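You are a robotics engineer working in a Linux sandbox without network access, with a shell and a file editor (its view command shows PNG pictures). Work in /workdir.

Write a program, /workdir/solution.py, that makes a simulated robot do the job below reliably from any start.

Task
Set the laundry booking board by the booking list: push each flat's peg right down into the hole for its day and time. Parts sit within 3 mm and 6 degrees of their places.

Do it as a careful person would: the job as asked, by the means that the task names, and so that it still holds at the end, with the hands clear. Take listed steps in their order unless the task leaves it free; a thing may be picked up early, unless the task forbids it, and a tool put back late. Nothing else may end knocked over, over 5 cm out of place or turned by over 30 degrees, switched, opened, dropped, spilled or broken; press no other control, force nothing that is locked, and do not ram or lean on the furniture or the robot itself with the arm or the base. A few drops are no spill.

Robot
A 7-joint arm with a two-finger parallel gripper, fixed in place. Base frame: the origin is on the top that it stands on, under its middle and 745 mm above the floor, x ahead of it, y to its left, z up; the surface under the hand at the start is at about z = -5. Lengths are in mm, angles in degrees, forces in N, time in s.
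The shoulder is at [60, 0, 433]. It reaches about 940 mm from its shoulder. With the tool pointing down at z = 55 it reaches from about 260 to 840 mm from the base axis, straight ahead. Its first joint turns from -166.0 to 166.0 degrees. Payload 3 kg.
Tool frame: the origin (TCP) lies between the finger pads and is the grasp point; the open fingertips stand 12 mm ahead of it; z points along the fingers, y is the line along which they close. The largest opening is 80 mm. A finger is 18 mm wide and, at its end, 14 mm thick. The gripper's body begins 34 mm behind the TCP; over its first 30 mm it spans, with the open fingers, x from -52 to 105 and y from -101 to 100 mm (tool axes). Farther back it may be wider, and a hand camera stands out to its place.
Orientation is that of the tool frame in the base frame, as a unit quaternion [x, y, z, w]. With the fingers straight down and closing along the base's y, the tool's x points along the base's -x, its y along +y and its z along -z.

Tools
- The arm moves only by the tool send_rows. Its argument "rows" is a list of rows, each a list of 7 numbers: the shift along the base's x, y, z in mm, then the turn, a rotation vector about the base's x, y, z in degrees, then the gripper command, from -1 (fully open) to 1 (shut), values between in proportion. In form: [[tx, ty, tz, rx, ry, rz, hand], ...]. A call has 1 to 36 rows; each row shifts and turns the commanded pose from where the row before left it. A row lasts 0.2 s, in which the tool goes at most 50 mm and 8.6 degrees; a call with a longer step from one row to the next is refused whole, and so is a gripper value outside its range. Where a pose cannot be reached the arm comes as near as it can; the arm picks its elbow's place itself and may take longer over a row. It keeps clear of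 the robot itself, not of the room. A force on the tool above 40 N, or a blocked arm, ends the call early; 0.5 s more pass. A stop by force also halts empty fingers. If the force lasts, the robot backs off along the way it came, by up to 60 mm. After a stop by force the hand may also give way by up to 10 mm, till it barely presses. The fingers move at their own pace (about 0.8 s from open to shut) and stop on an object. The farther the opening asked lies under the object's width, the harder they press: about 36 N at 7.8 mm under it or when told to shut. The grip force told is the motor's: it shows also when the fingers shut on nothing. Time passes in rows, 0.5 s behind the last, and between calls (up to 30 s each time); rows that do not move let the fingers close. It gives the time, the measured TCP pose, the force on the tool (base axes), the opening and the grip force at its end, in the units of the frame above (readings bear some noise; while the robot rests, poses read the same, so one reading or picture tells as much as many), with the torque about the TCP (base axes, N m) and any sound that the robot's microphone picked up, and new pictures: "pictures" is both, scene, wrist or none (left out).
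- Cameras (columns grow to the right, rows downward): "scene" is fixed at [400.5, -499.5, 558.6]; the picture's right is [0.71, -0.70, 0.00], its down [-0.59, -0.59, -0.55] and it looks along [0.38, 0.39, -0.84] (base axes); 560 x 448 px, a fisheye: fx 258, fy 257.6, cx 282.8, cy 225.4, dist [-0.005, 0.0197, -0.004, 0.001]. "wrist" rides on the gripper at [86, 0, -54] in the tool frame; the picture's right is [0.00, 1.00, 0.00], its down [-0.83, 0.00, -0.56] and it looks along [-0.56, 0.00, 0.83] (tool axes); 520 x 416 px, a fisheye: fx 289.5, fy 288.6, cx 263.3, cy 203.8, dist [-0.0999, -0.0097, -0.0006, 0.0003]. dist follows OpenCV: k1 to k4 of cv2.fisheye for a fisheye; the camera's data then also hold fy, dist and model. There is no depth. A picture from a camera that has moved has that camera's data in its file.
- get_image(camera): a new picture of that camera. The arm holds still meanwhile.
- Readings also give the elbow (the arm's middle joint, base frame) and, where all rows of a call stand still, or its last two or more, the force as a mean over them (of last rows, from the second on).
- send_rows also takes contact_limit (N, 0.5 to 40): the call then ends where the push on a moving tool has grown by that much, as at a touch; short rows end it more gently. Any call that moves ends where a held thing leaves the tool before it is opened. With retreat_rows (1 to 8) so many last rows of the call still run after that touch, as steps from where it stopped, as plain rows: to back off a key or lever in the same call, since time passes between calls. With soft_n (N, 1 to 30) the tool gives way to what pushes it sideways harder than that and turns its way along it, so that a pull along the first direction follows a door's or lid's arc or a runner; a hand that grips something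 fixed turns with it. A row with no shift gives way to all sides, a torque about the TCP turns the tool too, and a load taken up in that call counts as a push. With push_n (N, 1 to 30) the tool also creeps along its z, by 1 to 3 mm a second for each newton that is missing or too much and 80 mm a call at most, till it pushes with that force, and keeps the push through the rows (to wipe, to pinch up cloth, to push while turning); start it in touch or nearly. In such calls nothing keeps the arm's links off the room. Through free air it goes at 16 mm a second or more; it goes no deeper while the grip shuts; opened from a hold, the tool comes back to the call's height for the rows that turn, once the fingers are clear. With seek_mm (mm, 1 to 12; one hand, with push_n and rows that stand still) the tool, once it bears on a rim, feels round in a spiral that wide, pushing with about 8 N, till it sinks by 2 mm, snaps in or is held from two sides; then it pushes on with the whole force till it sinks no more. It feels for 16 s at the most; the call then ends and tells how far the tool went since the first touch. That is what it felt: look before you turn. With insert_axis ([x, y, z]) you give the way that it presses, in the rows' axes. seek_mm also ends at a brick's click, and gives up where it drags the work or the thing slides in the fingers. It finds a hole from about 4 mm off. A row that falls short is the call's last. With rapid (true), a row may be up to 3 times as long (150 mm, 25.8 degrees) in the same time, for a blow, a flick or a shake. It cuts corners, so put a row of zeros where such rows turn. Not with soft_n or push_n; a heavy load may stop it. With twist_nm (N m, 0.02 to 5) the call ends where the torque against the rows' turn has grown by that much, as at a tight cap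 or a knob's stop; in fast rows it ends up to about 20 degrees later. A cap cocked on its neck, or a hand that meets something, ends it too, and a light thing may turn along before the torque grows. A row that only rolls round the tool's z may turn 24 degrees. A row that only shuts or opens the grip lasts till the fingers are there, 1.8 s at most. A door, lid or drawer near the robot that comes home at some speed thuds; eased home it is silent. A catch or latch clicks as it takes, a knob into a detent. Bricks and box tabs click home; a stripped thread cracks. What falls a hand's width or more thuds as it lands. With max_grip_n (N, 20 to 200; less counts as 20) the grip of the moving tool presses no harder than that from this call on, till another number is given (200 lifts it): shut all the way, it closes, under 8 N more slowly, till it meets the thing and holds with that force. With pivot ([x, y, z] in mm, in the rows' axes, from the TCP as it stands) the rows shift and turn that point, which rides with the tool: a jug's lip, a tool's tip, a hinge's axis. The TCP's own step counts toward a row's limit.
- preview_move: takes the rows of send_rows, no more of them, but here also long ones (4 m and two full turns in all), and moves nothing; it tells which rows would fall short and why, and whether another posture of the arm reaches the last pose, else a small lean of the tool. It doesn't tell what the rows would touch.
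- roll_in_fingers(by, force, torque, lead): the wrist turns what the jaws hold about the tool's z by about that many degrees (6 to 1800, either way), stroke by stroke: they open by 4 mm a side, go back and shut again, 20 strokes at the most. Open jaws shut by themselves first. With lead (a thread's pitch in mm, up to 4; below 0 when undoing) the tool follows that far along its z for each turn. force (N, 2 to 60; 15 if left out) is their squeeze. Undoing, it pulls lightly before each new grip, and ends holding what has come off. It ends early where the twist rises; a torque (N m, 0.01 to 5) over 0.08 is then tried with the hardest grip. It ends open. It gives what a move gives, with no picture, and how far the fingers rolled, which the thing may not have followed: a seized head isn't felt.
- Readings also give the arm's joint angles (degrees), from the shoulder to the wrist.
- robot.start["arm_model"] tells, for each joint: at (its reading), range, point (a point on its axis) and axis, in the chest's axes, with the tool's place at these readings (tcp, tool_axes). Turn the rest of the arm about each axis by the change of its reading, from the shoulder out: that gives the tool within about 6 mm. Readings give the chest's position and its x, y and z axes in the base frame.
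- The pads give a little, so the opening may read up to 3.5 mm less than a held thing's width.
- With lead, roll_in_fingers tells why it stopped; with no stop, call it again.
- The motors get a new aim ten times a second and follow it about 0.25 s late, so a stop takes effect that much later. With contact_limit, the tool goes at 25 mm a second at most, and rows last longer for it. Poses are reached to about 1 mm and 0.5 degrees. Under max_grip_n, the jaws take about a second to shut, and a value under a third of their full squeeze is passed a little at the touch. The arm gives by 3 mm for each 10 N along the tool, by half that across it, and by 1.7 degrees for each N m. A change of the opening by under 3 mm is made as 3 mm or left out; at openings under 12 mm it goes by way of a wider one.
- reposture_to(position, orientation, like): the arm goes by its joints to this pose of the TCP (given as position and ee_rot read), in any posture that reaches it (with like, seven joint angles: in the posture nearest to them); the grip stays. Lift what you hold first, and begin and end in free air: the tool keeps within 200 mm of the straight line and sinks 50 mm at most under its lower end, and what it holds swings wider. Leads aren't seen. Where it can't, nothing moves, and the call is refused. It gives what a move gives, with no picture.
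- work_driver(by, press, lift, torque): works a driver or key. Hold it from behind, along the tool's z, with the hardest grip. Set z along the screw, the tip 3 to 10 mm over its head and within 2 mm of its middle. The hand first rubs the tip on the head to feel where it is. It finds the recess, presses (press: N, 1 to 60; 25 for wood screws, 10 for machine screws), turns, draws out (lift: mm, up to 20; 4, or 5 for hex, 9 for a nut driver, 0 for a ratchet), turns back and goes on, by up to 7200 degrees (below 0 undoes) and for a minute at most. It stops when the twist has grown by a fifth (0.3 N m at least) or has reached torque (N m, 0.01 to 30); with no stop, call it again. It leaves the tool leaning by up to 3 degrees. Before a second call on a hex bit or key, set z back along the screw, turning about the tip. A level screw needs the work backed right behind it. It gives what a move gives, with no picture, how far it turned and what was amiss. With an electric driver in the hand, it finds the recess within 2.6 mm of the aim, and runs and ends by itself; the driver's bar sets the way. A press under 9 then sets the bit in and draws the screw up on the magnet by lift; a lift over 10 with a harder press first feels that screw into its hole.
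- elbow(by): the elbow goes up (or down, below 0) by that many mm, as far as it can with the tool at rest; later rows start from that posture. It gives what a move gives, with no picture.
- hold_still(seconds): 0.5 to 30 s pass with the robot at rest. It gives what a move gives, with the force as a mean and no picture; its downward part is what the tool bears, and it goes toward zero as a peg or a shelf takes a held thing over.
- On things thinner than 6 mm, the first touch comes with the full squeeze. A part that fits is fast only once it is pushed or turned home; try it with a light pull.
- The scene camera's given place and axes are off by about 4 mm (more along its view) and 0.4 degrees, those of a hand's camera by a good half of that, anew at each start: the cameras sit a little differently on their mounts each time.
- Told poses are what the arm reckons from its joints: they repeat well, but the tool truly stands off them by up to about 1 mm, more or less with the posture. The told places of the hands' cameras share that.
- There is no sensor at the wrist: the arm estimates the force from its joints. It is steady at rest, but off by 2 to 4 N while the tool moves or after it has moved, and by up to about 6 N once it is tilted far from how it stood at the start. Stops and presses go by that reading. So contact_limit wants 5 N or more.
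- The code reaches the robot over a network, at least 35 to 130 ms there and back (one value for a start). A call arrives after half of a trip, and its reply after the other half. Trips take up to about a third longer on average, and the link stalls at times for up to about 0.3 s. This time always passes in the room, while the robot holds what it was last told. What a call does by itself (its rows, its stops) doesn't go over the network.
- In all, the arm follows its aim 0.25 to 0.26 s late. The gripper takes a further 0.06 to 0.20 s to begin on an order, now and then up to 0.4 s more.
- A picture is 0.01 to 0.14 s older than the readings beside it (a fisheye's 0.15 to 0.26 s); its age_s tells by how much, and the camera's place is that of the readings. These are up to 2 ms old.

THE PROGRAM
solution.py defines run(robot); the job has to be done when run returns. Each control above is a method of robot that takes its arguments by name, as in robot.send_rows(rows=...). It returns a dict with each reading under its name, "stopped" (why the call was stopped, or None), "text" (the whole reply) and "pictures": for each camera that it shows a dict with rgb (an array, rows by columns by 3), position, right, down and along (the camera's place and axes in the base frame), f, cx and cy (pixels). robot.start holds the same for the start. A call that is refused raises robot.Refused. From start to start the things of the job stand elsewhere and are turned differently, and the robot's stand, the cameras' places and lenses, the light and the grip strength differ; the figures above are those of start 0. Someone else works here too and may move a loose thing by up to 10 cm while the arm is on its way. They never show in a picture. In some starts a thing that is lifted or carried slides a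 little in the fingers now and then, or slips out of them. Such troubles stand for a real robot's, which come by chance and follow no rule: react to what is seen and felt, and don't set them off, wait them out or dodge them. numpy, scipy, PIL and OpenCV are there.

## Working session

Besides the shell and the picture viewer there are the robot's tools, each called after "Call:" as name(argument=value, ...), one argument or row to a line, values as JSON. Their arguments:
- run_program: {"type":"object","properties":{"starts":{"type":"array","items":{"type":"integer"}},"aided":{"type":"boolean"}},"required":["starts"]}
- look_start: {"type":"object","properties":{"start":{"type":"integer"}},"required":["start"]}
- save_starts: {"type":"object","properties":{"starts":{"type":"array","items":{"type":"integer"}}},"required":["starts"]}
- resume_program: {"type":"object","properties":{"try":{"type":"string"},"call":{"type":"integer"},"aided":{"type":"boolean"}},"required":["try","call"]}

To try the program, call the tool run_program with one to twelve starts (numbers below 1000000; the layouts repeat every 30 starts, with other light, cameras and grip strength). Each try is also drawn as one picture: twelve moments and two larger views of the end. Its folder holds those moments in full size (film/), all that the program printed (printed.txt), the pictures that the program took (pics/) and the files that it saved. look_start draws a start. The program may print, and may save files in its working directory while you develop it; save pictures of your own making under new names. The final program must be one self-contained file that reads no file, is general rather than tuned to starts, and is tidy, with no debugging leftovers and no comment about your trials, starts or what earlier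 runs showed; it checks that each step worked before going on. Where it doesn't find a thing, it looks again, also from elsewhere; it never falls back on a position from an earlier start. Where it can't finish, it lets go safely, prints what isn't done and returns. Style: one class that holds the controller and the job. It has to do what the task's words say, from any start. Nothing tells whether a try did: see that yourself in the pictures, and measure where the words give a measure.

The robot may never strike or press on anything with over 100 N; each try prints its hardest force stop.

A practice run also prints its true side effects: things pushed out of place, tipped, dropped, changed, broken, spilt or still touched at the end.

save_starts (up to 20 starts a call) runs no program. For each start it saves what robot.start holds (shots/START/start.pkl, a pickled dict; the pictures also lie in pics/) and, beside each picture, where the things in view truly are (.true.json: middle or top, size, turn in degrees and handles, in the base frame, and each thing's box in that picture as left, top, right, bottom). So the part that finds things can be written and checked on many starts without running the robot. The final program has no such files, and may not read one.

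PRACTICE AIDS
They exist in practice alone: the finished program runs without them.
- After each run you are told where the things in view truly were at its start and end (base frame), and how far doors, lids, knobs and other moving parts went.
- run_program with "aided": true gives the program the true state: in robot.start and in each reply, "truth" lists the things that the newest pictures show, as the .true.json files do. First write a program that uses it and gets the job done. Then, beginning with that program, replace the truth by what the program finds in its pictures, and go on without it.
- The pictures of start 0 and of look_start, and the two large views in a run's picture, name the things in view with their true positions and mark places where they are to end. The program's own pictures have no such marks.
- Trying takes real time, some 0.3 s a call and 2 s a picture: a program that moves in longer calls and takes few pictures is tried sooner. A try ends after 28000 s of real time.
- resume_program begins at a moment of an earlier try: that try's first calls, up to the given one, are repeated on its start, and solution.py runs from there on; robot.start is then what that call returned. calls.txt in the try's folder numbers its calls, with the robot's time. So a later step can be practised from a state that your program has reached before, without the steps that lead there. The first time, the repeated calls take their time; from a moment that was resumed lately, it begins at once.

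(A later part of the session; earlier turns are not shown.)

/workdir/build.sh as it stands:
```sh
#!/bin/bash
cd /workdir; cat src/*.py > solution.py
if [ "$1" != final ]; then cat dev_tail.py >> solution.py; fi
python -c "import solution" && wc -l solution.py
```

Call:
run_program(
  starts=[2506,2537,2568,2599,2630,2661,2692,2723],
)

```text
start 2506: the program ran to its end; ended at 604 s after 398 calls; force stops 0; side effects: none; picture: runs/051_start2506/film.png
truly, at the start (base frame, mm): booking board middle [310.0, -400.0, 16.0], turned -90.0 degrees; red booking peg middle [420.0, -68.0, 29.0], turned -90.0 degrees; yellow booking peg middle [245.0, -668.0, 29.0], turned -90.0 degrees; blue booking peg middle [240.0, -166.0, 21.0], turned -126.0 degrees; green booking peg middle [330.0, 48.0, 21.0], turned -173.0 degrees; white booking peg middle [371.0, -773.0, 21.0], turned 87.0 degrees; orange booking peg middle [355.0, -627.0, 21.0], turned -133.0 degrees; black booking peg middle [229.0, -49.0, 21.0], turned 13.0 degrees; pink booking peg middle [277.0, -732.0, 29.0], turned -90.0 degrees; purple booking peg middle [310.0, -668.0, 29.0], turned -90.0 degrees; brown booking peg middle [359.0, -180.0, 18.0], turned -149.0 degrees; beige peg block middle [310.0, -700.0, 15.0], turned -90.0 degrees
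truly, at the end (base frame, mm): booking board middle [310.0, -400.0, 16.0], turned -90.0 degrees; red booking peg middle [235.0, -430.0, 31.0], turned -132.0 degrees; yellow booking peg middle [342.0, -292.0, 31.0], turned 5.0 degrees; blue booking peg middle [288.0, -522.0, 31.0], turned 85.0 degrees; green booking peg middle [235.0, -338.0, 31.0], turned 138.0 degrees; white booking peg middle [342.0, -568.0, 31.0], turned 100.0 degrees; orange booking peg middle [288.0, -384.0, 31.0], turned -133.0 degrees; black booking peg middle [342.0, -475.0, 31.0], turned 111.0 degrees; pink booking peg middle [235.0, -568.0, 31.0], turned -92.0 degrees; purple booking peg middle [288.0, -291.0, 31.0], turned -3.0 degrees; brown booking peg middle [343.0, -430.0, 31.0], turned 164.0 degrees; booking list middle [569.0, -390.0, 133.0], turned -90.0 degrees
The board is set by the list.
maxrss 329 cpu 158.600452603 pictures 82 failures {'brown': 1} surveys 2 events {}

start 2537: the program ran to its end; ended at 790 s after 492 calls; force stops 0; side effects: none; picture: runs/051_start2537/film.png
truly, at the start (base frame, mm): booking board middle [519.0, 224.0, 11.0], turned 136.0 degrees; red booking peg middle [714.0, -47.0, 24.0], turned 145.0 degrees; yellow booking peg middle [442.0, 578.0, 16.0], turned 156.0 degrees; blue booking peg middle [719.0, 70.0, 24.0], turned 145.0 degrees; green booking peg middle [859.0, -42.0, 16.0], turned 25.0 degrees; white booking peg middle [265.0, 452.0, 24.0], turned 135.0 degrees; orange booking peg middle [288.0, 384.0, 24.0], turned 135.0 degrees; black booking peg middle [789.0, 59.0, 24.0], turned 145.0 degrees; pink booking peg middle [331.0, 576.0, 16.0], turned 50.0 degrees; purple booking peg middle [334.0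, 430.0, 24.0], turned 135.0 degrees; brown booking peg middle [681.0, 16.0, 24.0], turned 145.0 degrees; booking list middle [331.0, 84.0, 128.0], turned 134.0 degrees; beige peg block middle [311.0, 453.0, 10.0], turned 135.0 degrees
truly, at the end (base frame, mm): booking board middle [519.0, 224.0, 11.0], turned 136.0 degrees; red booking peg middle [550.0, 300.0, 26.0], turned -169.0 degrees; yellow booking peg middle [574.0, 125.0, 26.0], turned -74.0 degrees; blue booking peg middle [447.0, 326.0, 26.0], turned -178.0 degrees; green booking peg middle [616.0, 235.0, 26.0], turned 108.0 degrees; white booking peg middle [377.0, 319.0, 26.0], turned 112.0 degrees; orange booking peg middle [546.0, 229.0, 26.0], turned 112.0 degrees; black booking peg middle [442.0, 255.0, 26.0], turned 165.0 degrees; pink booking peg middle [452.0, 396.0, 26.0], turned 63.0 degrees; purple booking peg middle [611.0, 164.0, 26.0], turned 123.0 degrees; brown booking peg middle [476.0, 222.0, 26.0], turned 173.0 degrees; booking list middle [331.0, 84.0, 128.0], turned 134.0 degrees; brown peg block middle [726.0, 25.0, 10.0], turned 145.0 degrees; beige peg block middle [311.0, 452.0, 10.0], turned 135.0 degrees
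The board is set by the list.
maxrss 353 cpu 280.880542041 pictures 114 failures {'red': 1, 'black': 2, 'purple': 1} surveys 4 events {'send:stopped in row 4: the held thi': 1}

start 2568: the program ran to its end; ended at 787 s after 537 calls; force stops 0; side effects: none; picture: runs/051_start2568/film.png
truly, at the start (base frame, mm): booking board middle [488.0, 276.0, 11.0], turned 135.0 degrees; red booking peg middle [707.0, -74.0, 8.0], turned 33.0 degrees; yellow booking peg middle [292.0, 543.0, 24.0], turned 162.0 degrees; blue booking peg middle [689.0, 160.0, 8.0], turned -101.0 degrees; green booking peg middle [734.0, 34.0, 24.0], turned 128.0 degrees; white booking peg middle [201.0, 469.0, 24.0], turned 162.0 degrees; orange booking peg middle [252.0, 419.0, 24.0], turned 162.0 degrees; black booking peg middle [846.0, 101.0, 8.0], turned 136.0 degrees; pink booking peg middle [221.0, 532.0, 24.0], turned 162.0 degrees; purple booking peg middle [338.0, 462.0, 8.0], turned -108.0 degrees; brown booking peg middle [598.0, 78.0, 8.0], turned 55.0 degrees; beige peg block middle [242.0, 491.0, 10.0], turned 162.0 degrees; booking list middle [333.0, 85.0, 128.0], turned 138.0 degrees
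truly, at the end (base frame, mm): booking board middle [488.0, 276.0, 11.0], turned 135.0 degrees; red booking peg middle [520.0, 351.0, 26.0], turned -54.0 degrees; yellow booking peg middle [542.0, 177.0, 26.0], turned 162.0 degrees; blue booking peg middle [418.0, 378.0, 26.0], turned -146.0 degrees; green booking peg middle [585.0, 286.0, 26.0], turned 168.0 degrees; white booking peg middle [347.0, 372.0, 26.0], turned 137.0 degrees; orange booking peg middle [515.0, 280.0, 26.0], turned 123.0 degrees; black booking peg middle [411.0, 307.0, 26.0], turned -53.0 degrees; pink booking peg middle [423.0, 449.0, 26.0], turned 158.0 degrees; purple booking peg middle [580.0, 215.0, 26.0], turned 146.0 degrees; brown booking peg middle [444.0, 274.0, 26.0], turned -174.0 degrees; booking list middle [333.0, 85.0, 128.0], turned 138.0 degrees; beige peg block middle [242.0, 491.0, 10.0], turned 162.0 degrees
The board is set by the list.
maxrss 346 cpu 194.334433105 pictures 107 failures {} surveys 2 events {}

start 2599: the program ran to its end; ended at 651 s after 405 calls; force stops 0; side effects: none; picture: runs/051_start2599/film.png
truly, at the start (base frame, mm): booking board middle [461.0, 266.0, 11.0], turned 133.0 degrees; red booking peg middle [678.0, -27.0, 24.0], turned 129.0 degrees; yellow booking peg middle [327.0, 534.0, 24.0], turned 141.0 degrees; blue booking peg middle [731.0, 178.0, 16.0], turned -171.0 degrees; green booking peg middle [728.0, 14.0, 24.0], turned 129.0 degrees; white booking peg middle [216.0, 499.0, 24.0], turned 141.0 degrees; orange booking peg middle [245.0, 434.0, 24.0], turned 141.0 degrees; black booking peg middle [825.0, 100.0, 8.0], turned -44.0 degrees; pink booking peg middle [324.0, 626.0, 8.0], turned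 139.0 degrees; purple booking peg middle [286.0, 484.0, 24.0], turned 141.0 degrees; brown booking peg middle [662.0, 42.0, 24.0], turned 129.0 degrees; booking list middle [308.0, 96.0, 128.0], turned 135.0 degrees; beige peg block middle [261.0, 504.0, 10.0], turned 141.0 degrees
truly, at the end (base frame, mm): booking board middle [461.0, 266.0, 11.0], turned 133.0 degrees; red booking peg middle [496.0, 340.0, 26.0], turned 176.0 degrees; yellow booking peg middle [512.0, 166.0, 26.0], turned 91.0 degrees; blue booking peg middle [394.0, 370.0, 26.0], turned -141.0 degrees; green booking peg middle [559.0, 273.0, 26.0], turned 177.0 degrees; white booking peg middle [323.0, 367.0, 26.0], turned 104.0 degrees; orange booking peg middle [489.0, 269.0, 26.0], turned 111.0 degrees; black booking peg middle [386.0, 300.0, 26.0], turned -94.0 degrees; pink booking peg middle [402.0, 440.0, 26.0], turned 44.0 degrees; purple booking peg middle [552.0, 202.0, 26.0], turned 135.0 degrees; brown booking peg middle [417.0, 266.0, 26.0], turned 167.0 degrees; booking list middle [308.0, 96.0, 128.0], turned 135.0 degrees
The board is set by the list.
maxrss 337 cpu 197.235522251 pictures 93 failures {'purple': 1} surveys 3 events {'send:stopped in row 4: the held thi': 1}

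start 2630: the program ran to its end; ended at 727 s after 497 calls; force stops 0; side effects: none; picture: runs/051_start2630/film.png
truly, at the start (base frame, mm): booking board middle [476.0, -209.0, 11.0], turned 87.0 degrees; red booking peg middle [433.0, -542.0, 24.0], turned 94.0 degrees; yellow booking peg middle [665.0, 70.0, 16.0], turned -20.0 degrees; blue booking peg middle [668.0, -469.0, 16.0], turned 165.0 degrees; green booking peg middle [498.0, -538.0, 24.0], turned 94.0 degrees; white booking peg middle [306.0, 147.0, 16.0], turned 109.0 degrees; orange booking peg middle [383.0, 63.0, 16.0], turned 173.0 degrees; black booking peg middle [563.0, -533.0, 24.0], turned 94.0 degrees; pink booking peg middle [504.0, 195.0, 8.0], turned -172.0 degrees; purple booking peg middle [490.0, 68.0, 24.0], turned 90.0 degrees; brown booking peg middle [461.0, -476.0, 24.0], turned 94.0 degrees; booking list middle [228.0, -203.0, 128.0], turned 90.0 degrees; beige peg block middle [490.0, 100.0, 10.0], turned 90.0 degrees
truly, at the end (base frame, mm): booking board middle [476.0, -209.0, 11.0], turned 87.0 degrees; red booking peg middle [554.0, -182.0, 26.0], turned 134.0 degrees; yellow booking peg middle [439.0, -316.0, 26.0], turned -84.0 degrees; blue booking peg middle [504.0, -89.0, 26.0], turned 163.0 degrees; green booking peg middle [550.0, -275.0, 26.0], turned 109.0 degrees; white booking peg middle [452.0, -40.0, 26.0], turned -43.0 degrees; orange booking peg middle [497.0, -226.0, 26.0], turned 93.0 degrees; black booking peg middle [448.0, -131.0, 26.0], turned 125.0 degrees; pink booking peg middle [560.0, -44.0, 26.0], turned 169.0 degrees; purple booking peg middle [493.0, -318.0, 26.0], turned 69.0 degrees; brown booking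 peg middle [446.0, -178.0, 26.0], turned 119.0 degrees; booking list middle [228.0, -203.0, 128.0], turned 90.0 degrees
The board is set by the list.
maxrss 343 cpu 166.777925926 pictures 104 failures {'purple': 1} surveys 2 events {}

start 2661: the program ran to its end; ended at 600 s after 361 calls; force stops 0; side effects: none; picture: runs/051_start2661/film.png
truly, at the start (base frame, mm): booking board middle [340.0, 14.0, 16.0], turned -89.0 degrees; red booking peg middle [368.0, 356.0, 29.0], turned -89.0 degrees; yellow booking peg middle [182.0, -271.0, 13.0], turned 93.0 degrees; blue booking peg middle [271.0, 290.0, 29.0], turned -89.0 degrees; green booking peg middle [303.0, 355.0, 29.0], turned -89.0 degrees; white booking peg middle [350.0, -347.0, 29.0], turned -89.0 degrees; orange booking peg middle [356.0, -226.0, 21.0], turned -22.0 degrees; black booking peg middle [238.0, 354.0, 29.0], turned -89.0 degrees; pink booking peg middle [205.0, -320.0, 21.0], turned -28.0 degrees; purple booking peg middle [315.0, -284.0, 29.0], turned -89.0 degrees; brown booking peg middle [337.0, 292.0, 29.0], turned -89.0 degrees; booking list middle [565.0, 0.0, 133.0], turned -90.0 degrees; beige peg block middle [316.0, -316.0, 15.0], turned -89.0 degrees
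truly, at the end (base frame, mm): booking board middle [340.0, 14.0, 16.0], turned -89.0 degrees; red booking peg middle [264.0, -17.0, 31.0], turned 1.0 degrees; yellow booking peg middle [370.0, 123.0, 31.0], turned 7.0 degrees; blue booking peg middle [319.0, -108.0, 31.0], turned -94.0 degrees; green booking peg middle [263.0, 75.0, 31.0], turned -66.0 degrees; white booking peg middle [374.0, -153.0, 31.0], turned -69.0 degrees; orange booking peg middle [317.0, 30.0, 31.0], turned 125.0 degrees; black booking peg middle [373.0, -62.0, 31.0], turned 144.0 degrees; pink booking peg middle [265.0, -155.0, 31.0], turned 32.0 degrees; purple booking peg middle [317.0, 121.0, 31.0], turned 49.0 degrees; brown booking peg middle [372.0, -16.0, 31.0], turned -169.0 degrees; booking list middle [565.0, 0.0, 133.0], turned -90.0 degrees; beige peg block middle [316.0, -316.0, 15.0], turned -89.0 degrees; brown peg block middle [303.0, 323.0, 15.0], turned -89.0 degrees
The board is set by the list.
maxrss 327 cpu 184.210661358 pictures 77 failures {'brown': 1} surveys 3 events {'send:stopped in row 1: the held thi': 1}

start 2692: the program ran to its end; ended at 457 s after 283 calls; force stops 0; side effects: none; picture: runs/051_start2692/film.png
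truly, at the start (base frame, mm): booking board middle [380.0, -77.0, 16.0], turned -131.0 degrees; red booking peg middle [645.0, 103.0, 29.0], turned -138.0 degrees; yellow booking peg middle [125.0, -221.0, 29.0], turned -135.0 degrees; blue booking peg middle [504.0, 215.0, 21.0], turned 127.0 degrees; green booking peg middle [601.0, 152.0, 29.0], turned -138.0 degrees; white booking peg middle [139.0, -387.0, 21.0], turned -25.0 degrees; orange booking peg middle [272.0, -319.0, 21.0], turned 73.0 degrees; black booking peg middle [558.0, 200.0, 29.0], turned -138.0 degrees; pink booking peg middle [102.0, -289.0, 29.0], turned -135.0 degrees; purple booking peg middle [220.0, -258.0, 21.0], turned -168.0 degrees; brown booking peg middle [576.0, 84.0, 29.0], turned -138.0 degrees; brown peg block middle [577.0, 130.0, 15.0], turned -138.0 degrees
truly, at the end (base frame, mm): booking board middle [380.0, -77.0, 16.0], turned -131.0 degrees; red booking peg middle [304.0, -49.0, 31.0], turned 109.0 degrees; yellow booking peg middle [476.0, -17.0, 31.0], turned 55.0 degrees; blue booking peg middle [283.0, -154.0, 31.0], turned -18.0 degrees; green booking peg middle [364.0, 20.0, 31.0], turned -171.0 degrees; white booking peg middle [293.0, -224.0, 31.0], turned 10.0 degrees; orange booking peg middle [374.0, -50.0, 31.0], turned 108.0 degrees; black booking peg middle [354.0, -155.0, 31.0], turned -170.0 degrees; pink booking peg middle [212.0, -153.0, 31.0], turned -161.0 degrees; purple booking peg middle [435.0, 19.0, 31.0], turned -83.0 degrees; brown booking peg middle [384.0, -120.0, 31.0], turned -161.0 degrees; booking list middle [551.0, -249.0, 133.0], turned -135.0 degrees; brown peg block middle [577.0, 130.0, 15.0], turned -138.0 degrees;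 beige peg block middle [148.0, -290.0, 15.0], turned -135.0 degrees
The board is set by the list.
maxrss 317 cpu 162.572524587 pictures 63 failures {} surveys 2 events {}

start 2723: the program ran to its end; ended at 728 s after 485 calls; force stops 0; side effects: none; picture: runs/051_start2723/film.png
truly, at the start (base frame, mm): booking board middle [552.0, 204.0, 11.0], turned 134.0 degrees; red booking peg middle [747.0, -135.0, 16.0], turned 179.0 degrees; yellow booking peg middle [415.0, 441.0, 24.0], turned 135.0 degrees; blue booking peg middle [744.0, 86.0, 8.0], turned -11.0 degrees; green booking peg middle [793.0, -30.0, 24.0], turned 135.0 degrees; white booking peg middle [301.0, 416.0, 24.0], turned 135.0 degrees; orange booking peg middle [320.0, 268.0, 8.0], turned 167.0 degrees; black booking peg middle [856.0, 96.0, 8.0], turned 133.0 degrees; pink booking peg middle [257.0, 542.0, 16.0], turned -170.0 degrees; purple booking peg middle [369.0, 395.0, 24.0], turned 135.0 degrees; brown booking peg middle [694.0, 20.0, 16.0], turned 69.0 degrees; beige peg block middle [346.0, 417.0, 10.0], turned 135.0 degrees
truly, at the end (base frame, mm): booking board middle [552.0, 204.0, 11.0], turned 134.0 degrees; red booking peg middle [585.0, 278.0, 26.0], turned -132.0 degrees; yellow booking peg middle [604.0, 104.0, 26.0], turned 85.0 degrees; blue booking peg middle [483.0, 306.0, 26.0], turned 178.0 degrees; green booking peg middle [650.0, 212.0, 26.0], turned 180.0 degrees; white booking peg middle [412.0, 302.0, 26.0], turned 115.0 degrees; orange booking peg middle [578.0, 207.0, 26.0], turned -180.0 degrees; black booking peg middle [476.0, 236.0, 26.0], turned -175.0 degrees; pink booking peg middle [490.0, 378.0, 26.0],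 turned -62.0 degrees; purple booking peg middle [643.0, 141.0, 26.0], turned 105.0 degrees; brown booking peg middle [508.0, 203.0, 26.0], turned 84.0 degrees; booking list middle [352.0, 64.0, 128.0], turned 136.0 degrees
The board is set by the list.
maxrss 347 cpu 173.930634793 pictures 103 failures {} surveys 2 events {}
```

```bash
cd /workdir && cat chk.py | head -20; python3 chk.py <<'E'
2506 310 -400 -90 235 -430 342 -292 288 -522 235 -338 342 -568 288 -384 342 -475 235 -568 288 -291 343 -430
2537 519 224 136 550 300 574 125 447 326 616 235 377 319 546 229 442 255 452 396 611 164 476 222
2568 488 276 135 520 351 542 177 418 378 585 286 347 372 515 280 411 307 423 449 580 215 444 274
2599 461 266 133 496 340 512 166 394 370 559 273 323 367 489 269 386 300 402 440 552 202 417 266
2630 476 -209 87 554 -182 439 -316 504 -89 550 -275 452 -40 497 -226 448 -131 560 -44 493 -318 446 -178
2661 340 14 -89 264 -17 370 123 319 -108 263 75 374 -153 317 30 373 -62 265 -155 317 121 372 -16
2692 380 -77 -131 304 -49 476 -17 283 -154 364 20 293 -224 374 -50 354 -155 212 -153 435 19 384 -120
2723 552 204 134 585 278 604 104 483 306 650 212 412 302 578 207 476 236 490 378 643 141 508 203
E
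for s in 2506 2537 2630; do echo == $s; grep -v "^      " runs/051_start$s/log.txt | grep -B4 "bring_home.*False" | cut -c1-170; done
```

```text
import numpy as np,sys
HX=-108+46*np.arange(7);HY=32-54*np.arange(3);H=np.array([[x,y] for x in HX for y in HY]);want=[11,0,16,5,18,7,12,20,1,9]
for line in sys.stdin:
    v=line.split()
    if not v: continue
    n=v[0];bx,by,yaw=map(float,v[1:4]);P=np.array(v[4:],float).reshape(10,2)-[bx,by]
    c,s=np.cos(np.radians(yaw)),np.sin(np.radians(yaw));L=P@np.array([[c,-s],[s,c]])
    D=np.linalg.norm(L[:,None]-H,axis=2);print(n,'holes ok' if list(D.argmin(1))==want else D.argmin(1),'max off %.1f'%D.min(1).max())
2506 holes ok max off 1.0
2537 holes ok max off 1.7
2568 holes ok max off 0.7
2599 holes ok max off 1.3
2630 holes ok max off 1.4
2661 holes ok max off 2.0
2692 holes ok max off 1.3
2723 holes ok max off 1.2
== 2506
  304s p40 confirm:brown -> True peg[ 357.5 -187.7   23.3][  8 -63  77] q0.71 e52 l539 cpu0
  go 6 {width=26.0 cost=35.8 gap=5.5 opening=40.0 descent=55.0 tilt=25} hang -14
  311s p41 confirm:brown -> True peg[ 357.7 -187.6   23.8][  0 -83  55] q0.73 e44 l531 cpu0
 311s p41 pick:brown -> False  cpu2
311s p41 bring_home:brown -> False  cpu2
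== 2537
  p21 load [1.  0.2 5.1] 0.0 -> [ 0.3 -0.  16.3] 5.4 q0.80 w24.4
  go 17 {yaw=80.0 lean=0.0 cost=37.1 descent=40.0 tilt=5} 
  p22 load [ 0.3 -0.  16.3] 5.4 -> [ 0.2 -0.1 17. ] 5.4 q0.76 w24.4
   174s p23 confirm:purple -> True peg[ 607.8 -114.6   27.9][  0   0 100] q0.78 e65 l126 cpu0
174s p23 bring_home:purple -> False  cpu4
--
  179s p24 confirm:red -> True peg[714.6 -46.9  35.9][  0   0 100] q0.97 e75 l97 cpu0
    ! 85 send_rows {} stopped in row 4: the held thing left the tool; the commande  [714.3 -46.7 100.4] [ 1.3 -0.2  0.9] 0.0
  p24 load [0. 0. 9.] 0.0 -> LOST w0.0
 187s p24 pick:red -> False  cpu2
187s p24 bring_home:red -> False  cpu2
--
  p43 load [ 0.4 -0.1  9.1] 0.0 -> [-1.1  0.1 15. ] -0.3 q0.84 w24.9
  go 36 {yaw=160.0 lean=0.0 cost=38.3 descent=40.0 tilt=-0} 
  p44 load [-1.1  0.1 15. ] -0.3 -> [-1.1  0.3 14.8] -0.3 q0.72 w24.9
   321s p45 confirm:black -> True peg[131.6 518.1  27.9][  0   0 100] q0.72 e61 l128 cpu0
321s p45 bring_home:black -> False  cpu3
--
  642s p92 confirm:black -> True peg[131.8 518.8  27.9][  0   0 100] q0.93 e63 l82 cpu0
  go 31 {width=26.0 cost=14.5 gap=7.0 opening=40.0 descent=55.0 tilt=0} hang 0
  647s p93 confirm:black -> False None cpu0
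 647s p93 pick:black -> False  cpu2
647s p93 bring_home:black -> False  cpu2
== 2630
  p17 load [-0.9  0.4  9. ] 0.0 -> [-1.4  0.6 15.5] 0.5 q0.86 w25.2
  go 40 {yaw=80.0 lean=0.0 cost=35.6 descent=40.0 tilt=1} 
  p18 load [-1.4  0.6 15.5] 0.5 -> [-1.4  0.6 17.5] 0.5 q0.83 w24.8
   142s p19 confirm:purple -> True peg[ 688.6 -154.7   27.1][  0   0 100] q0.81 e72 l128 cpu0
142s p19 bring_home:purple -> False  cpu4
```

Call:
run_program(
  starts=[2754,2785,2816,2847,2878,2909,2940,2971],
)

```text
start 2754: the program ran to its end; ended at 565 s after 347 calls; force stops 0; side effects: none; picture: runs/052_start2754/film.png
truly, at the start (base frame, mm): booking board middle [512.0, 224.0, 11.0], turned 139.0 degrees; red booking peg middle [712.0, -40.0, 24.0], turned 135.0 degrees; yellow booking peg middle [377.0, 571.0, 8.0], turned 130.0 degrees; blue booking peg middle [736.0, 75.0, 24.0], turned 135.0 degrees; green booking peg middle [758.0, 6.0, 24.0], turned 135.0 degrees; white booking peg middle [245.0, 465.0, 24.0], turned 137.0 degrees; orange booking peg middle [269.0, 398.0, 24.0], turned 137.0 degrees; black booking peg middle [833.0, -13.0, 8.0], turned -137.0 degrees; pink booking peg middle [290.0, 513.0, 24.0], turned 137.0 degrees; purple booking peg middle [314.0, 445.0, 24.0], turned 137.0 degrees; brown booking peg middle [626.0, -13.0, 16.0], turned -110.0 degrees; booking list middle [343.0, 60.0, 128.0], turned 135.0 degrees; brown peg block middle [735.0, 29.0, 10.0], turned 135.0 degrees
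truly, at the end (base frame, mm): booking board middle [512.0, 224.0, 11.0], turned 139.0 degrees; red booking peg middle [539.0, 302.0, 26.0], turned -168.0 degrees; yellow booking peg middle [571.0, 128.0, 26.0], turned -106.0 degrees; blue booking peg middle [435.0, 321.0, 26.0], turned 173.0 degrees; green booking peg middle [608.0, 240.0, 26.0], turned -177.0 degrees; white booking peg middle [365.0, 311.0, 26.0], turned 104.0 degrees; orange booking peg middle [538.0, 230.0, 26.0], turned 114.0 degrees; black booking peg middle [434.0, 250.0, 26.0], turned -7.0 degrees; pink booking peg middle [436.0, 392.0, 26.0], turned 114.0 degrees; purple booking peg middle [607.0, 169.0, 26.0], turned 94.0 degrees; brown booking peg middle [468.0, 221.0, 26.0], turned -58.0 degrees; booking list middle [343.0, 60.0, 128.0], turned 135.0 degrees; beige peg block middle [291.0, 467.0, 10.0], turned 137.0 degrees
The board is set by the list.
maxrss 328 cpu 143.356642283 pictures 77 failures {} surveys 2 events {}

start 2785: the program ran to its end; ended at 626 s after 373 calls; force stops 0; side effects: none; picture: runs/052_start2785/film.png
truly, at the start (base frame, mm): booking board middle [523.0, 241.0, 11.0], turned 135.0 degrees; red booking peg middle [675.0, -99.0, 16.0], turned 86.0 degrees; yellow booking peg middle [379.0, 476.0, 24.0], turned 135.0 degrees; blue booking peg middle [738.0, 84.0, 24.0], turned 132.0 degrees; green booking peg middle [757.0, 15.0, 24.0], turned 132.0 degrees; white booking peg middle [265.0, 452.0, 24.0], turned 135.0 degrees; orange booking peg middle [256.0, 355.0, 16.0], turned -148.0 degrees; black booking peg middle [805.0, 59.0, 24.0], turned 132.0 degrees; pink booking peg middle [393.0, 620.0, 16.0], turned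 -133.0 degrees; purple booking peg middle [379.0, 407.0, 13.0], turned -108.0 degrees; brown booking peg middle [689.0, 40.0, 24.0], turned 132.0 degrees; booking list middle [385.0, 36.0, 128.0], turned 135.0 degrees; brown peg block middle [735.0, 38.0, 10.0], turned 132.0 degrees
truly, at the end (base frame, mm): booking board middle [523.0, 241.0, 11.0], turned 135.0 degrees; red booking peg middle [556.0, 316.0, 26.0], turned 107.0 degrees; yellow booking peg middle [577.0, 142.0, 26.0], turned 135.0 degrees; blue booking peg middle [452.0, 343.0, 26.0], turned 170.0 degrees; green booking peg middle [621.0, 251.0, 26.0], turned 172.0 degrees; white booking peg middle [382.0, 337.0, 26.0], turned 116.0 degrees; orange booking peg middle [550.0, 245.0, 26.0], turned 177.0 degrees; black booking peg middle [447.0, 272.0, 26.0], turned 108.0 degrees; pink booking peg middle [458.0, 414.0, 26.0], turned -180.0 degrees; purple booking peg middle [616.0, 180.0, 26.0], turned -47.0 degrees; brown booking peg middle [479.0, 240.0, 26.0], turned 160.0 degrees; booking list middle [385.0, 36.0, 128.0], turned 135.0 degrees; beige peg block middle [311.0, 453.0, 10.0], turned 135.0 degrees
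The board is set by the list.
maxrss 333 cpu 239.840495052 pictures 83 failures {'white': 1} surveys 3 events {'send:stopped in row 4: the held thi': 1}

start 2816: the program ran to its end; ended at 548 s after 335 calls; force stops 0; side effects: none; picture: runs/052_start2816/film.png
truly, at the start (base frame, mm): booking board middle [331.0, 195.0, 16.0], turned -92.0 degrees; red booking peg middle [399.0, 506.0, 29.0], turned -97.0 degrees; yellow booking peg middle [245.0, -68.0, 29.0], turned -90.0 degrees; blue booking peg middle [293.0, 456.0, 29.0], turned -97.0 degrees; green booking peg middle [334.0, 515.0, 29.0], turned -97.0 degrees; white booking peg middle [343.0, -132.0, 29.0], turned -90.0 degrees; orange booking peg middle [442.0, -75.0, 13.0], turned 115.0 degrees; black booking peg middle [195.0, 471.0, 21.0], turned -156.0 degrees; pink booking peg middle [277.0, -132.0, 29.0], turned -90.0 degrees; purple booking peg middle [310.0, -68.0, 29.0], turned -90.0 degrees; brown booking peg middle [359.0, 447.0, 29.0], turned -97.0 degrees; booking list middle [564.0, 165.0, 133.0], turned -89.0 degrees; beige peg block middle [310.0, -100.0, 15.0], turned -90.0 degrees
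truly, at the end (base frame, mm): booking board middle [331.0, 195.0, 16.0], turned -92.0 degrees; red booking peg middle [254.0, 168.0, 31.0], turned -78.0 degrees; yellow booking peg middle [366.0, 302.0, 31.0], turned -152.0 degrees; blue booking peg middle [305.0, 74.0, 31.0], turned -67.0 degrees; green booking peg middle [257.0, 260.0, 31.0], turned -107.0 degrees; white booking peg middle [358.0, 27.0, 31.0], turned -57.0 degrees; orange booking peg middle [309.0, 212.0, 31.0], turned -55.0 degrees; black booking peg middle [360.0, 118.0, 31.0], turned 129.0 degrees; pink booking peg middle [250.0, 30.0, 31.0], turned -70.0 degrees; purple booking peg middle [312.0, 304.0, 31.0], turned -118.0 degrees; brown booking peg middle [362.0, 164.0, 31.0], turned -138.0 degrees; booking list middle [564.0, 165.0, 133.0], turned -89.0 degrees; beige peg block middle [310.0, -100.0, 15.0], turned -90.0 degrees; brown peg block middle [330.0, 483.0, 15.0], turned -97.0 degrees
The board is set by the list.
maxrss 323 cpu 182.746396795 pictures 72 failures {} surveys 2 events {}

start 2847: the program ran to its end; ended at 659 s after 442 calls; force stops 0; side effects: none; picture: runs/052_start2847/film.png
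truly, at the start (base frame, mm): booking board middle [471.0, 188.0, 11.0], turned 133.0 degrees; red booking peg middle [616.0, -113.0, 8.0], turned 136.0 degrees; yellow booking peg middle [437.0, 504.0, 16.0], turned 39.0 degrees; blue booking peg middle [685.0, 87.0, 8.0], turned 11.0 degrees; green booking peg middle [729.0, -35.0, 24.0], turned 138.0 degrees; white booking peg middle [230.0, 417.0, 24.0], turned 135.0 degrees; orange booking peg middle [252.0, 349.0, 24.0], turned 135.0 degrees; black booking peg middle [871.0, 69.0, 16.0], turned -57.0 degrees; pink booking peg middle [310.0, 534.0, 16.0], turned 19.0 degrees; purple booking peg middle [298.0, 395.0, 24.0], turned 135.0 degrees; brown booking peg middle [659.0, -17.0, 24.0], turned 138.0 degrees; beige peg block middle [276.0, 417.0, 10.0], turned 135.0 degrees
truly, at the end (base frame, mm): booking board middle [471.0, 188.0, 11.0], turned 133.0 degrees; red booking peg middle [505.0, 262.0, 26.0], turned 49.0 degrees; yellow booking peg middle [522.0, 88.0, 26.0], turned 59.0 degrees; blue booking peg middle [403.0, 292.0, 26.0], turned 58.0 degrees; green booking peg middle [568.0, 195.0, 26.0], turned -175.0 degrees; white booking peg middle [332.0, 289.0, 26.0], turned 85.0 degrees; orange booking peg middle [498.0, 192.0, 26.0], turned 105.0 degrees; black booking peg middle [396.0, 221.0, 26.0], turned -1.0 degrees; pink booking peg middle [412.0, 363.0, 26.0], turned -1.0 degrees; purple booking peg middle [560.0, 125.0, 26.0], turned 115.0 degrees; brown booking peg middle [427.0, 189.0, 26.0], turned 166.0 degrees; booking list middle [308.0, 25.0, 128.0], turned 135.0 degrees; beige peg block middle [276.0, 417.0, 10.0], turned 135.0 degrees
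The board is set by the list.
maxrss 342 cpu 180.664399525 pictures 97 failures {} surveys 2 events {}

start 2878: the program ran to its end; ended at 684 s after 399 calls; force stops 0; side effects: none; picture: runs/052_start2878/film.png
truly, at the start (base frame, mm): booking board middle [496.0, 321.0, 16.0], turned -2.0 degrees; red booking peg middle [168.0, 375.0, 29.0], turned 0.0 degrees; yellow booking peg middle [738.0, 184.0, 13.0], turned -178.0 degrees; blue booking peg middle [232.0, 277.0, 29.0], turned 0.0 degrees; green booking peg middle [168.0, 310.0, 29.0], turned 0.0 degrees; white booking peg middle [810.0, 347.0, 29.0], turned -2.0 degrees; orange booking peg middle [748.0, 381.0, 29.0], turned -2.0 degrees; black booking peg middle [205.0, 203.0, 21.0], turned 180.0 degrees; pink booking peg middle [811.0, 178.0, 21.0], turned -162.0 degrees; purple booking peg middle [745.0, 316.0, 29.0], turned -2.0 degrees; brown booking peg middle [239.0, 417.0, 21.0], turned 102.0 degrees; brown peg block middle [200.0, 310.0, 15.0], turned 0.0 degrees; booking list middle [520.0, 557.0, 133.0], turned -1.0 degrees
truly, at the end (base frame, mm): booking board middle [496.0, 321.0, 16.0], turned -2.0 degrees; red booking peg middle [523.0, 244.0, 31.0], turned -30.0 degrees; yellow booking peg middle [389.0, 356.0, 31.0], turned 32.0 degrees; blue booking peg middle [618.0, 296.0, 31.0], turned -22.0 degrees; green booking peg middle [431.0, 247.0, 31.0], turned -30.0 degrees; white booking peg middle [664.0, 348.0, 31.0], turned 34.0 degrees; orange booking peg middle [479.0, 300.0, 31.0], turned 20.0 degrees; black booking peg middle [573.0, 351.0, 31.0], turned 29.0 degrees; pink booking peg middle [662.0, 241.0, 31.0], turned 168.0 degrees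; purple booking peg middle [388.0, 303.0, 31.0], turned 8.0 degrees; brown booking peg middle [527.0, 352.0, 31.0], turned 32.0 degrees; booking list middle [520.0, 557.0, 133.0], turned -1.0 degrees
The board is set by the list.
maxrss 336 cpu 225.37382308 pictures 92 failures {'white': 2} surveys 4 events {}

start 2909: the program ran to its end; ended at 564 s after 381 calls; force stops 0; side effects: none; picture: runs/052_start2909/film.png
truly, at the start (base frame, mm): booking board middle [478.0, -118.0, 11.0], turned 88.0 degrees; red booking peg middle [454.0, -544.0, 16.0], turned 147.0 degrees; yellow booking peg middle [549.0, 188.0, 24.0], turned 89.0 degrees; blue booking peg middle [537.0, -366.0, 24.0], turned 91.0 degrees; green booking peg middle [495.0, -474.0, 16.0], turned -176.0 degrees; white booking peg middle [452.0, 254.0, 24.0], turned 89.0 degrees; orange booking peg middle [353.0, 197.0, 8.0], turned 92.0 degrees; black booking peg middle [570.0, -429.0, 24.0], turned 91.0 degrees; pink booking peg middle [518.0, 252.0, 24.0], turned 89.0 degrees; purple booking peg middle [484.0, 189.0, 24.0], turned 89.0 degrees; brown booking peg middle [471.0, -367.0, 24.0], turned 91.0 degrees; brown peg block middle [504.0, -398.0, 10.0], turned 91.0 degrees; booking list middle [234.0, -84.0, 128.0], turned 89.0 degrees
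truly, at the end (base frame, mm): booking board middle [478.0, -118.0, 11.0], turned 88.0 degrees; red booking peg middle [555.0, -90.0, 26.0], turned 29.0 degrees; yellow booking peg middle [442.0, -225.0, 26.0], turned 47.0 degrees; blue booking peg middle [504.0, 3.0, 26.0], turned 119.0 degrees; green booking peg middle [552.0, -182.0, 26.0], turned -146.0 degrees; white booking peg middle [451.0, 50.0, 26.0], turned 66.0 degrees; orange booking peg middle [500.0, -135.0, 26.0], turned 47.0 degrees; black booking peg middle [449.0, -41.0, 26.0], turned 126.0 degrees; pink booking peg middle [559.0, 47.0, 26.0], turned 97.0 degrees; purple booking peg middle [496.0, -227.0, 26.0], turned 57.0 degrees; brown booking peg middle [447.0, -87.0, 26.0], turned 123.0 degrees; booking list middle [234.0, -84.0, 128.0], turned 89.0 degrees
The board is set by the list.
maxrss 332 cpu 167.173241921 pictures 83 failures {} surveys 2 events {}

start 2940: the program ran to its end; ended at 537 s after 318 calls; force stops 0; side effects: none; picture: runs/052_start2940/film.png
truly, at the start (base frame, mm): booking board middle [466.0, -100.0, 11.0], turned 88.0 degrees; red booking peg middle [431.0, -459.0, 24.0], turned 105.0 degrees; yellow booking peg middle [555.0, 192.0, 24.0], turned 95.0 degrees; blue booking peg middle [596.0, -379.0, 16.0], turned 68.0 degrees; green booking peg middle [531.0, -506.0, 8.0], turned 11.0 degrees; white booking peg middle [451.0, 248.0, 24.0], turned 95.0 degrees; orange booking peg middle [425.0, 181.0, 24.0], turned 95.0 degrees; black booking peg middle [590.0, -474.0, 16.0], turned -66.0 degrees; pink booking peg middle [517.0, 253.0, 24.0], turned 95.0 degrees; purple booking peg middle [502.0, 131.0, 16.0], turned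 -95.0 degrees; brown booking peg middle [445.0, -389.0, 24.0], turned 105.0 degrees; brown peg block middle [485.0, -411.0, 10.0], turned 105.0 degrees; booking list middle [225.0, -100.0, 128.0], turned 90.0 degrees
truly, at the end (base frame, mm): booking board middle [466.0, -100.0, 11.0], turned 88.0 degrees; red booking peg middle [544.0, -73.0, 26.0], turned 165.0 degrees; yellow booking peg middle [430.0, -206.0, 26.0], turned 53.0 degrees; blue booking peg middle [493.0, 21.0, 26.0], turned 135.0 degrees; green booking peg middle [540.0, -165.0, 26.0], turned 89.0 degrees; white booking peg middle [441.0, 69.0, 26.0], turned 72.0 degrees; orange booking peg middle [488.0, -117.0, 26.0], turned 74.0 degrees; black booking peg middle [437.0, -22.0, 26.0], turned -63.0 degrees; pink booking peg middle [550.0, 65.0, 26.0], turned 103.0 degrees; purple booking peg middle [484.0, -209.0, 26.0], turned -137.0 degrees; brown booking peg middle [436.0, -68.0, 26.0], turned 143.0 degrees; booking list middle [225.0, -100.0, 128.0], turned 90.0 degrees
The board is set by the list.
maxrss 323 cpu 143.484281904 pictures 73 failures {} surveys 2 events {}

start 2971: the program ran to its end; ended at 1104 s after 691 calls; force stops 0; side effects: none; picture: runs/052_start2971/film.png
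truly, at the start (base frame, mm): booking board middle [523.0, 241.0, 11.0], turned 135.0 degrees; red booking peg middle [698.0, -19.0, 24.0], turned 130.0 degrees; yellow booking peg middle [430.0, 482.0, 16.0], turned 89.0 degrees; blue booking peg middle [732.0, 93.0, 24.0], turned 130.0 degrees; green booking peg middle [748.0, 22.0, 24.0], turned 130.0 degrees; white booking peg middle [254.0, 452.0, 24.0], turned 140.0 degrees; orange booking peg middle [228.0, 348.0, 8.0], turned -46.0 degrees; black booking peg middle [830.0, 26.0, 16.0], turned 41.0 degrees; pink booking peg middle [297.0, 502.0, 24.0], turned 140.0 degrees; purple booking peg middle [356.0, 388.0, 8.0], turned 43.0 degrees; brown booking peg middle [604.0, -11.0, 8.0], turned -39.0 degrees; booking list middle [344.0, 77.0, 128.0], turned 138.0 degrees; beige peg block middle [300.0, 456.0, 10.0], turned 140.0 degrees
truly, at the end (base frame, mm): booking board middle [523.0, 241.0, 11.0], turned 135.0 degrees; red booking peg middle [556.0, 316.0, 26.0], turned 171.0 degrees; yellow booking peg middle [576.0, 142.0, 26.0], turned -54.0 degrees; blue booking peg middle [453.0, 343.0, 26.0], turned 162.0 degrees; green booking peg middle [620.0, 251.0, 26.0], turned 163.0 degrees; white booking peg middle [382.0, 336.0, 26.0], turned 107.0 degrees; orange booking peg middle [550.0, 245.0, 26.0], turned 67.0 degrees; black booking peg middle [447.0, 271.0, 26.0], turned 79.0 degrees; pink booking peg middle [459.0, 413.0, 26.0], turned 122.0 degrees; purple booking peg middle [615.0, 179.0, 26.0], turned 108.0 degrees; brown booking peg middle [480.0, 239.0, 26.0], turned 82.0 degrees; booking list middle [344.0, 77.0, 128.0], turned 138.0 degrees; brown peg block middle [727.0, 47.0,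 10.0], turned 130.0 degrees; beige peg block middle [300.0, 456.0, 10.0], turned 140.0 degrees
The board is set by the list.
maxrss 376 cpu 368.437613218 pictures 151 failures {'yellow': 1, 'orange': 1, 'purple': 1, 'brown': 1} surveys 6 events {'repo:the held thing left the tool; ': 1, 'send:stopped in row 4: the held thi': 3}
```

```bash
cd /workdir && python3 chk.py <<'E'
2754 512 224 139 539 302 571 128 435 321 608 240 365 311 538 230 434 250 436 392 607 169 468 221
2785 523 241 135 556 316 577 142 452 343 621 251 382 337 550 245 447 272 458 414 616 180 479 240
2816 331 195 -92 254 168 366 302 305 74 257 260 358 27 309 212 360 118 250 30 312 304 362 164
2847 471 188 133 505 262 522 88 403 292 568 195 332 289 498 192 396 221 412 363 560 125 427 189
2878 496 321 -2 523 244 389 356 618 296 431 247 664 348 479 300 573 351 662 241 388 303 527 352
2909 478 -118 88 555 -90 442 -225 504 3 552 -182 451 50 500 -135 449 -41 559 47 496 -227 447 -87
2940 466 -100 88 544 -73 430 -206 493 21 540 -165 441 69 488 -117 437 -22 550 65 484 -209 436 -68
2971 523 241 135 556 316 576 142 453 343 620 251 382 336 550 245 447 271 459 413 615 179 480 239
E
for s in 2878; do echo == $s; grep -v "^      " runs/052_start$s/log.txt | grep -B5 "bring_home.*False" | cut -c1-170; grep "white peg\|missing" runs/052_start$s/log.txt | cut -c1-150; done; grep -h "push_home" runs/05[12]*/log.txt | awk '{print $7}' | sort -n | awk '{a[NR]=$1} END{print NR,a[1],a[2],a[3],a[int(NR/2)],a[NR]}'; grep -c "push_n" runs/05[12]*/log.txt | grep -v ":0"
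```

```text
2754 holes ok max off 1.8
2785 holes ok max off 1.1
2816 holes ok max off 1.3
2847 holes ok max off 1.2
2878 holes ok max off 2.0
2909 holes ok max off 1.3
2940 holes ok max off 2.2
2971 holes ok max off 1.2
== 2878
 248s p32 pick:white -> True  cpu4
  p33 load [-3.1  0.1  8.5] 20.0 -> [-3.1  0.1  8.4] 20.0 q0.53 w25.0
  go 36 {yaw=20.0 lean=0.0 cost=20.5 descent=40.0 tilt=20} 
  p34 load [-3.1  0.1  8.4] 20.0 -> [-3.1  0.1  8.4] 20.0 q0.46 w25.0
   263s p35 confirm:white -> True peg[578.  108.4  32.5][  0   0 100] q0.77 e62 l113 cpu0
263s p35 bring_home:white -> False  cpu6
--
509s p68 bring_home:pink -> True  cpu3
  513s p69 confirm:white -> True peg[577.9 107.8  32.5][  0   0 100] q0.98 e67 l82 cpu0
  go 40 {width=26.0 cost=15.5 gap=7.0 opening=40.0 descent=55.0 tilt=0} hang 0
  519s p70 confirm:white -> True peg[577.6 108.5  32.5][  0   0 100] q0.78 e71 l132 cpu0
 527s p70 pick:white -> False  cpu2
527s p70 bring_home:white -> False  cpu2
      white peg[810.9 346.3  40.5][  0   0 100] q0.91 e67 l277 board[314.   35.4  40. ]
      missing [] blocks [array([281.1,   2.3,   0. ]), array([-294.6,  -22. ,    0. ])] cpu37
      white peg[577.3 108.7  32.5][  0   0 100] q0.79 e66 l348 board[  88.5 -209.9   32. ]
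      missing [] blocks [array([281.3,   2.8,   0. ]), array([-294.5,  -21.4,    0. ])] cpu35
      white peg[559.   11.6  32.5][  0   0 100] q0.76 e63 l531 board[  73.5 -307.6   32. ]
      missing [] blocks [array([281.3,   2.3,   0. ]), array([-294.9,  -21.5,    0. ])] cpu36
      white peg[664.9 347.9  42.5][  0   0 100] q0.54 e45 l359 board[168.1  32.1  42. ]
      missing [] blocks [array([-295.2,  -21.5,    0. ]), array([281.7,   2.5,   0. ])] cpu36
160 19.4 20.0 20.6 22.1 23.6
runs/051_start2506/log.txt:2
runs/051_start2537/log.txt:2
runs/051_start2599/log.txt:2
runs/051_start2630/log.txt:1
runs/052_start2785/log.txt:2
runs/052_start2847/log.txt:1
runs/052_start2909/log.txt:1
runs/052_start2940/log.txt:2
runs/052_start2971/log.txt:1
```

```bash
cd /workdir && grep -h -B2 -A1 "push_n" runs/05[12]*/log.txt | cut -c1-190 | head -40; python3 - <<'E'
import pickle,glob,numpy as np
F=[]
for f in sorted(glob.glob('runs/05[12]*/calls.pkl')):
    for k,c in enumerate(pickle.load(open(f,'rb'))):
        if len(c)>8: F.append((round(float(np.linalg.norm(c[5])),1),f[5:19],k,c[0],[a for a in c[1] if a not in('rows','like','position','orientation')],c[8],c[5]))
for r in sorted(F,reverse=True)[:8]: print(*r)
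E
```

```text
  p18 load [ 0.3 -0.1  5. ] 0.0 -> [0.2 0.  5. ] 0.0 q0.73 w25.5
    ! 56 send_rows {'contact_limit': 8.0} stopped in row 11: the force on the tool changed by as much   [ 288.1 -383.6   66.2] [-0.9  2.5  1. ] 25.5
     ! 57 send_rows {'push_n': 10.0, 'seek_mm': 5} stopped in row 8: it sank and bears again, or is held from t  [ 288.1 -383.1   45.9] [ 0.1  0.1 -0.5] 25.5
  136s p18 push_home -> True depth 22.5 cpu0
--
  p30 load [2.  0.1 8.4] -20.0 -> [2.  0.  8.1] -20.0 q0.71 w25.2
    ! 110 send_rows {'contact_limit': 8.0} stopped in row 11: the force on the tool changed by as much   [ 343.1 -567.9   69.8] [-1.8 -0.1 -0.3] 25.2
     ! 111 send_rows {'push_n': 10.0, 'seek_mm': 5} stopped in row 8: it sank and bears again, or is held from t  [ 342.3 -567.6   50.1] [-1.3  1.   1. ] 25.2
  231s p30 push_home -> True depth 21.7 cpu0
--
  p85 load [-1.2  0.2  9. ] 0.0 -> [-1.3  0.1  8.9] 0.0 q0.85 w24.9
    ! 307 send_rows {'contact_limit': 8.0} stopped in row 12: the force on the tool changed by as much   [550.7 300.7  65.7] [ 1.1 -1.1  0.6] 24.9
     ! 308 send_rows {'push_n': 10.0, 'seek_mm': 5} stopped in row 8: it sank and bears again, or is held from t  [550.7 299.8  45.7] [ 0.5 -0.6  1.4] 24.9
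  599s p85 push_home -> True depth 23.1 cpu0
--
  p90 load [0.2 0.6 5.1] 0.0 -> [0.1 0.4 6.5] 0.0 q0.84 w25.2
    ! 323 send_rows {'contact_limit': 8.0} stopped in row 11: the force on the tool changed by as much   [612.5 164.4  63.9] [-0.2 -0.7  0.3] 25.2
     ! 324 send_rows {'push_n': 10.0, 'seek_mm': 5} stopped in row 8: it sank and bears again, or is held from t  [611.2 163.9  44.8] [ 1.1 -0.7  0.2] 25.2
  632s p90 push_home -> True depth 21.6 cpu0
--
  p17 load [0.8 0.1 5.1] 0.0 -> [0.8 0.2 5.4] 0.0 q0.88 w24.9
    ! 61 send_rows {'contact_limit': 8.0} stopped in row 11: the force on the tool changed by as much   [394.4 370.9  62.7] [ 0.  -1.8 -0.5] 24.9
     ! 62 send_rows {'push_n': 10.0, 'seek_mm': 5} stopped in row 8: it sank and bears again, or is held from t  [393.8 370.1  43.9] [ 2.3 -0.5  0.4] 24.9
  144s p17 push_home -> True depth 21.2 cpu0
--
  p50 load [ 0.3 -0.1  9. ] 0.0 -> [0.3 0.1 9.1] 0.0 q0.91 w24.9
    ! 164 send_rows {'contact_limit': 8.0} stopped in row 12: the force on the tool changed by as much   [560.4 272.3  65.9] [ 0.3 -1.   1. ] 24.9
     ! 165 send_rows {'push_n': 10.0, 'seek_mm': 5} stopped in row 8: it sank and bears again, or is held from t  [560.2 271.9  46.3] [1.  0.8 0.8] 24.9
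  365s p50 push_home -> True depth 22.5 cpu0
--
  p22 load [-1.   0.5  5. ] 0.0 -> [-1.   0.8  5.7] 0.0 q0.66 w25.2
    ! 76 send_rows {'contact_limit': 8.0} stopped in row 11: the force on the tool changed by as much   [ 498.1 -223.8   62.5] [-0.5  3.9 -0.1] 25.2
     ! 77 send_rows {'push_n': 10.0, 'seek_mm': 5} stopped in row 8: it sank and bears again, or is held from t  [ 496.9 -223.4   43.2] [-0.2 -1.1  1.1] 25.2
  171s p22 push_home -> True depth 21.6 cpu0
--
  p25 load [ 0.5 -0.   9. ] 0.0 -> [ 0.6  0.1 11.9] 0.0 q0.83 w24.8
    ! 95 send_rows {'contact_limit': 8.0} stopped in row 12: the force on the tool changed by as much   [576.9 142.5  70. ] [-0.4  0.2 -0.3] 24.8
     ! 96 send_rows {'push_n': 10.0, 'seek_mm': 5} stopped in row 8: it sank and bears again, or is held from t  [576.  142.1  50.7] [-0.5  0.6 -0.6] 24.8
  213s p25 push_home -> True depth 21.9 cpu0
--
11.0 051_start2599/ 149 send_rows ['push_n', 'insert_axis'] insert:white/push_home [-0.9, -2.9, 10.6]
10.2 052_start2971/ 192 send_rows ['push_n', 'insert_axis'] insert:green/push_home [-1.5, 0.0, 10.1]
9.5 052_start2785/ 157 send_rows ['push_n', 'insert_axis'] insert:purple/push_home [-1.1, -2.4, 9.1]
8.4 052_start2816/ 203 send_rows ['contact_limit'] bring_home:orange/set_down:orange [-0.2, 1.0, 8.3]
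8.3 051_start2599/ 136 send_rows ['contact_limit'] bring_home:red/insert:red [0.5, -1.3, 8.2]
7.3 051_start2661/ 263 send_rows ['contact_limit'] bring_home:brown/insert:brown [-0.9, -2.2, 6.9]
7.0 052_start2878/ 169 send_rows ['contact_limit'] bring_home:black/insert:black [0.8, 0.2, 7.0]
6.9 052_start2878/ 61 send_rows ['contact_limit'] bring_home:purple/insert:purple [-2.0, -0.8, 6.6]
```

```bash
cd /workdir && ./build.sh final && cp solution.py final_053.py && diff final_043.py solution.py; python3 -m py_compile solution.py && grep -n "open(\|pickle\|truth\|print(" solution.py; awk 'length>120' solution.py | wc -l; grep -n "^class \|^def run" solution.py
```

```text
1824 solution.py
1614c1614
<         """Spots of bare table within easy reach, the nearest and roomiest first, each with a cost."""
---
>         """Spots of bare table, each with a cost: best are near and roomy ones in easy reach, far from the edge."""
1616c1616,1617
<         room = np.minimum(self.distances(points + 140 * UP) - 45, -self.beyond_table(points) - 45)
---
>         from_edge = -self.beyond_table(points)
>         room = np.minimum(self.distances(points + 140 * UP), from_edge) - 45
1624c1625
<                 + 0.12 * np.maximum(np.abs(reach - 470) - 70, 0) + 0.1 * np.maximum(170 + self.beyond_table(points), 0))
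---
>                 + 0.15 * np.maximum(np.abs(reach - 470) - 70, 0) + 0.15 * np.maximum(260 - from_edge, 0))
1817:            print("Stopped:", trouble)
1820:        print(f"Not done: these pegs are not in their holes: {left}" if left else "The board is set by the list.")
0
1016:class BookingJob:
1823:def run(robot):
```

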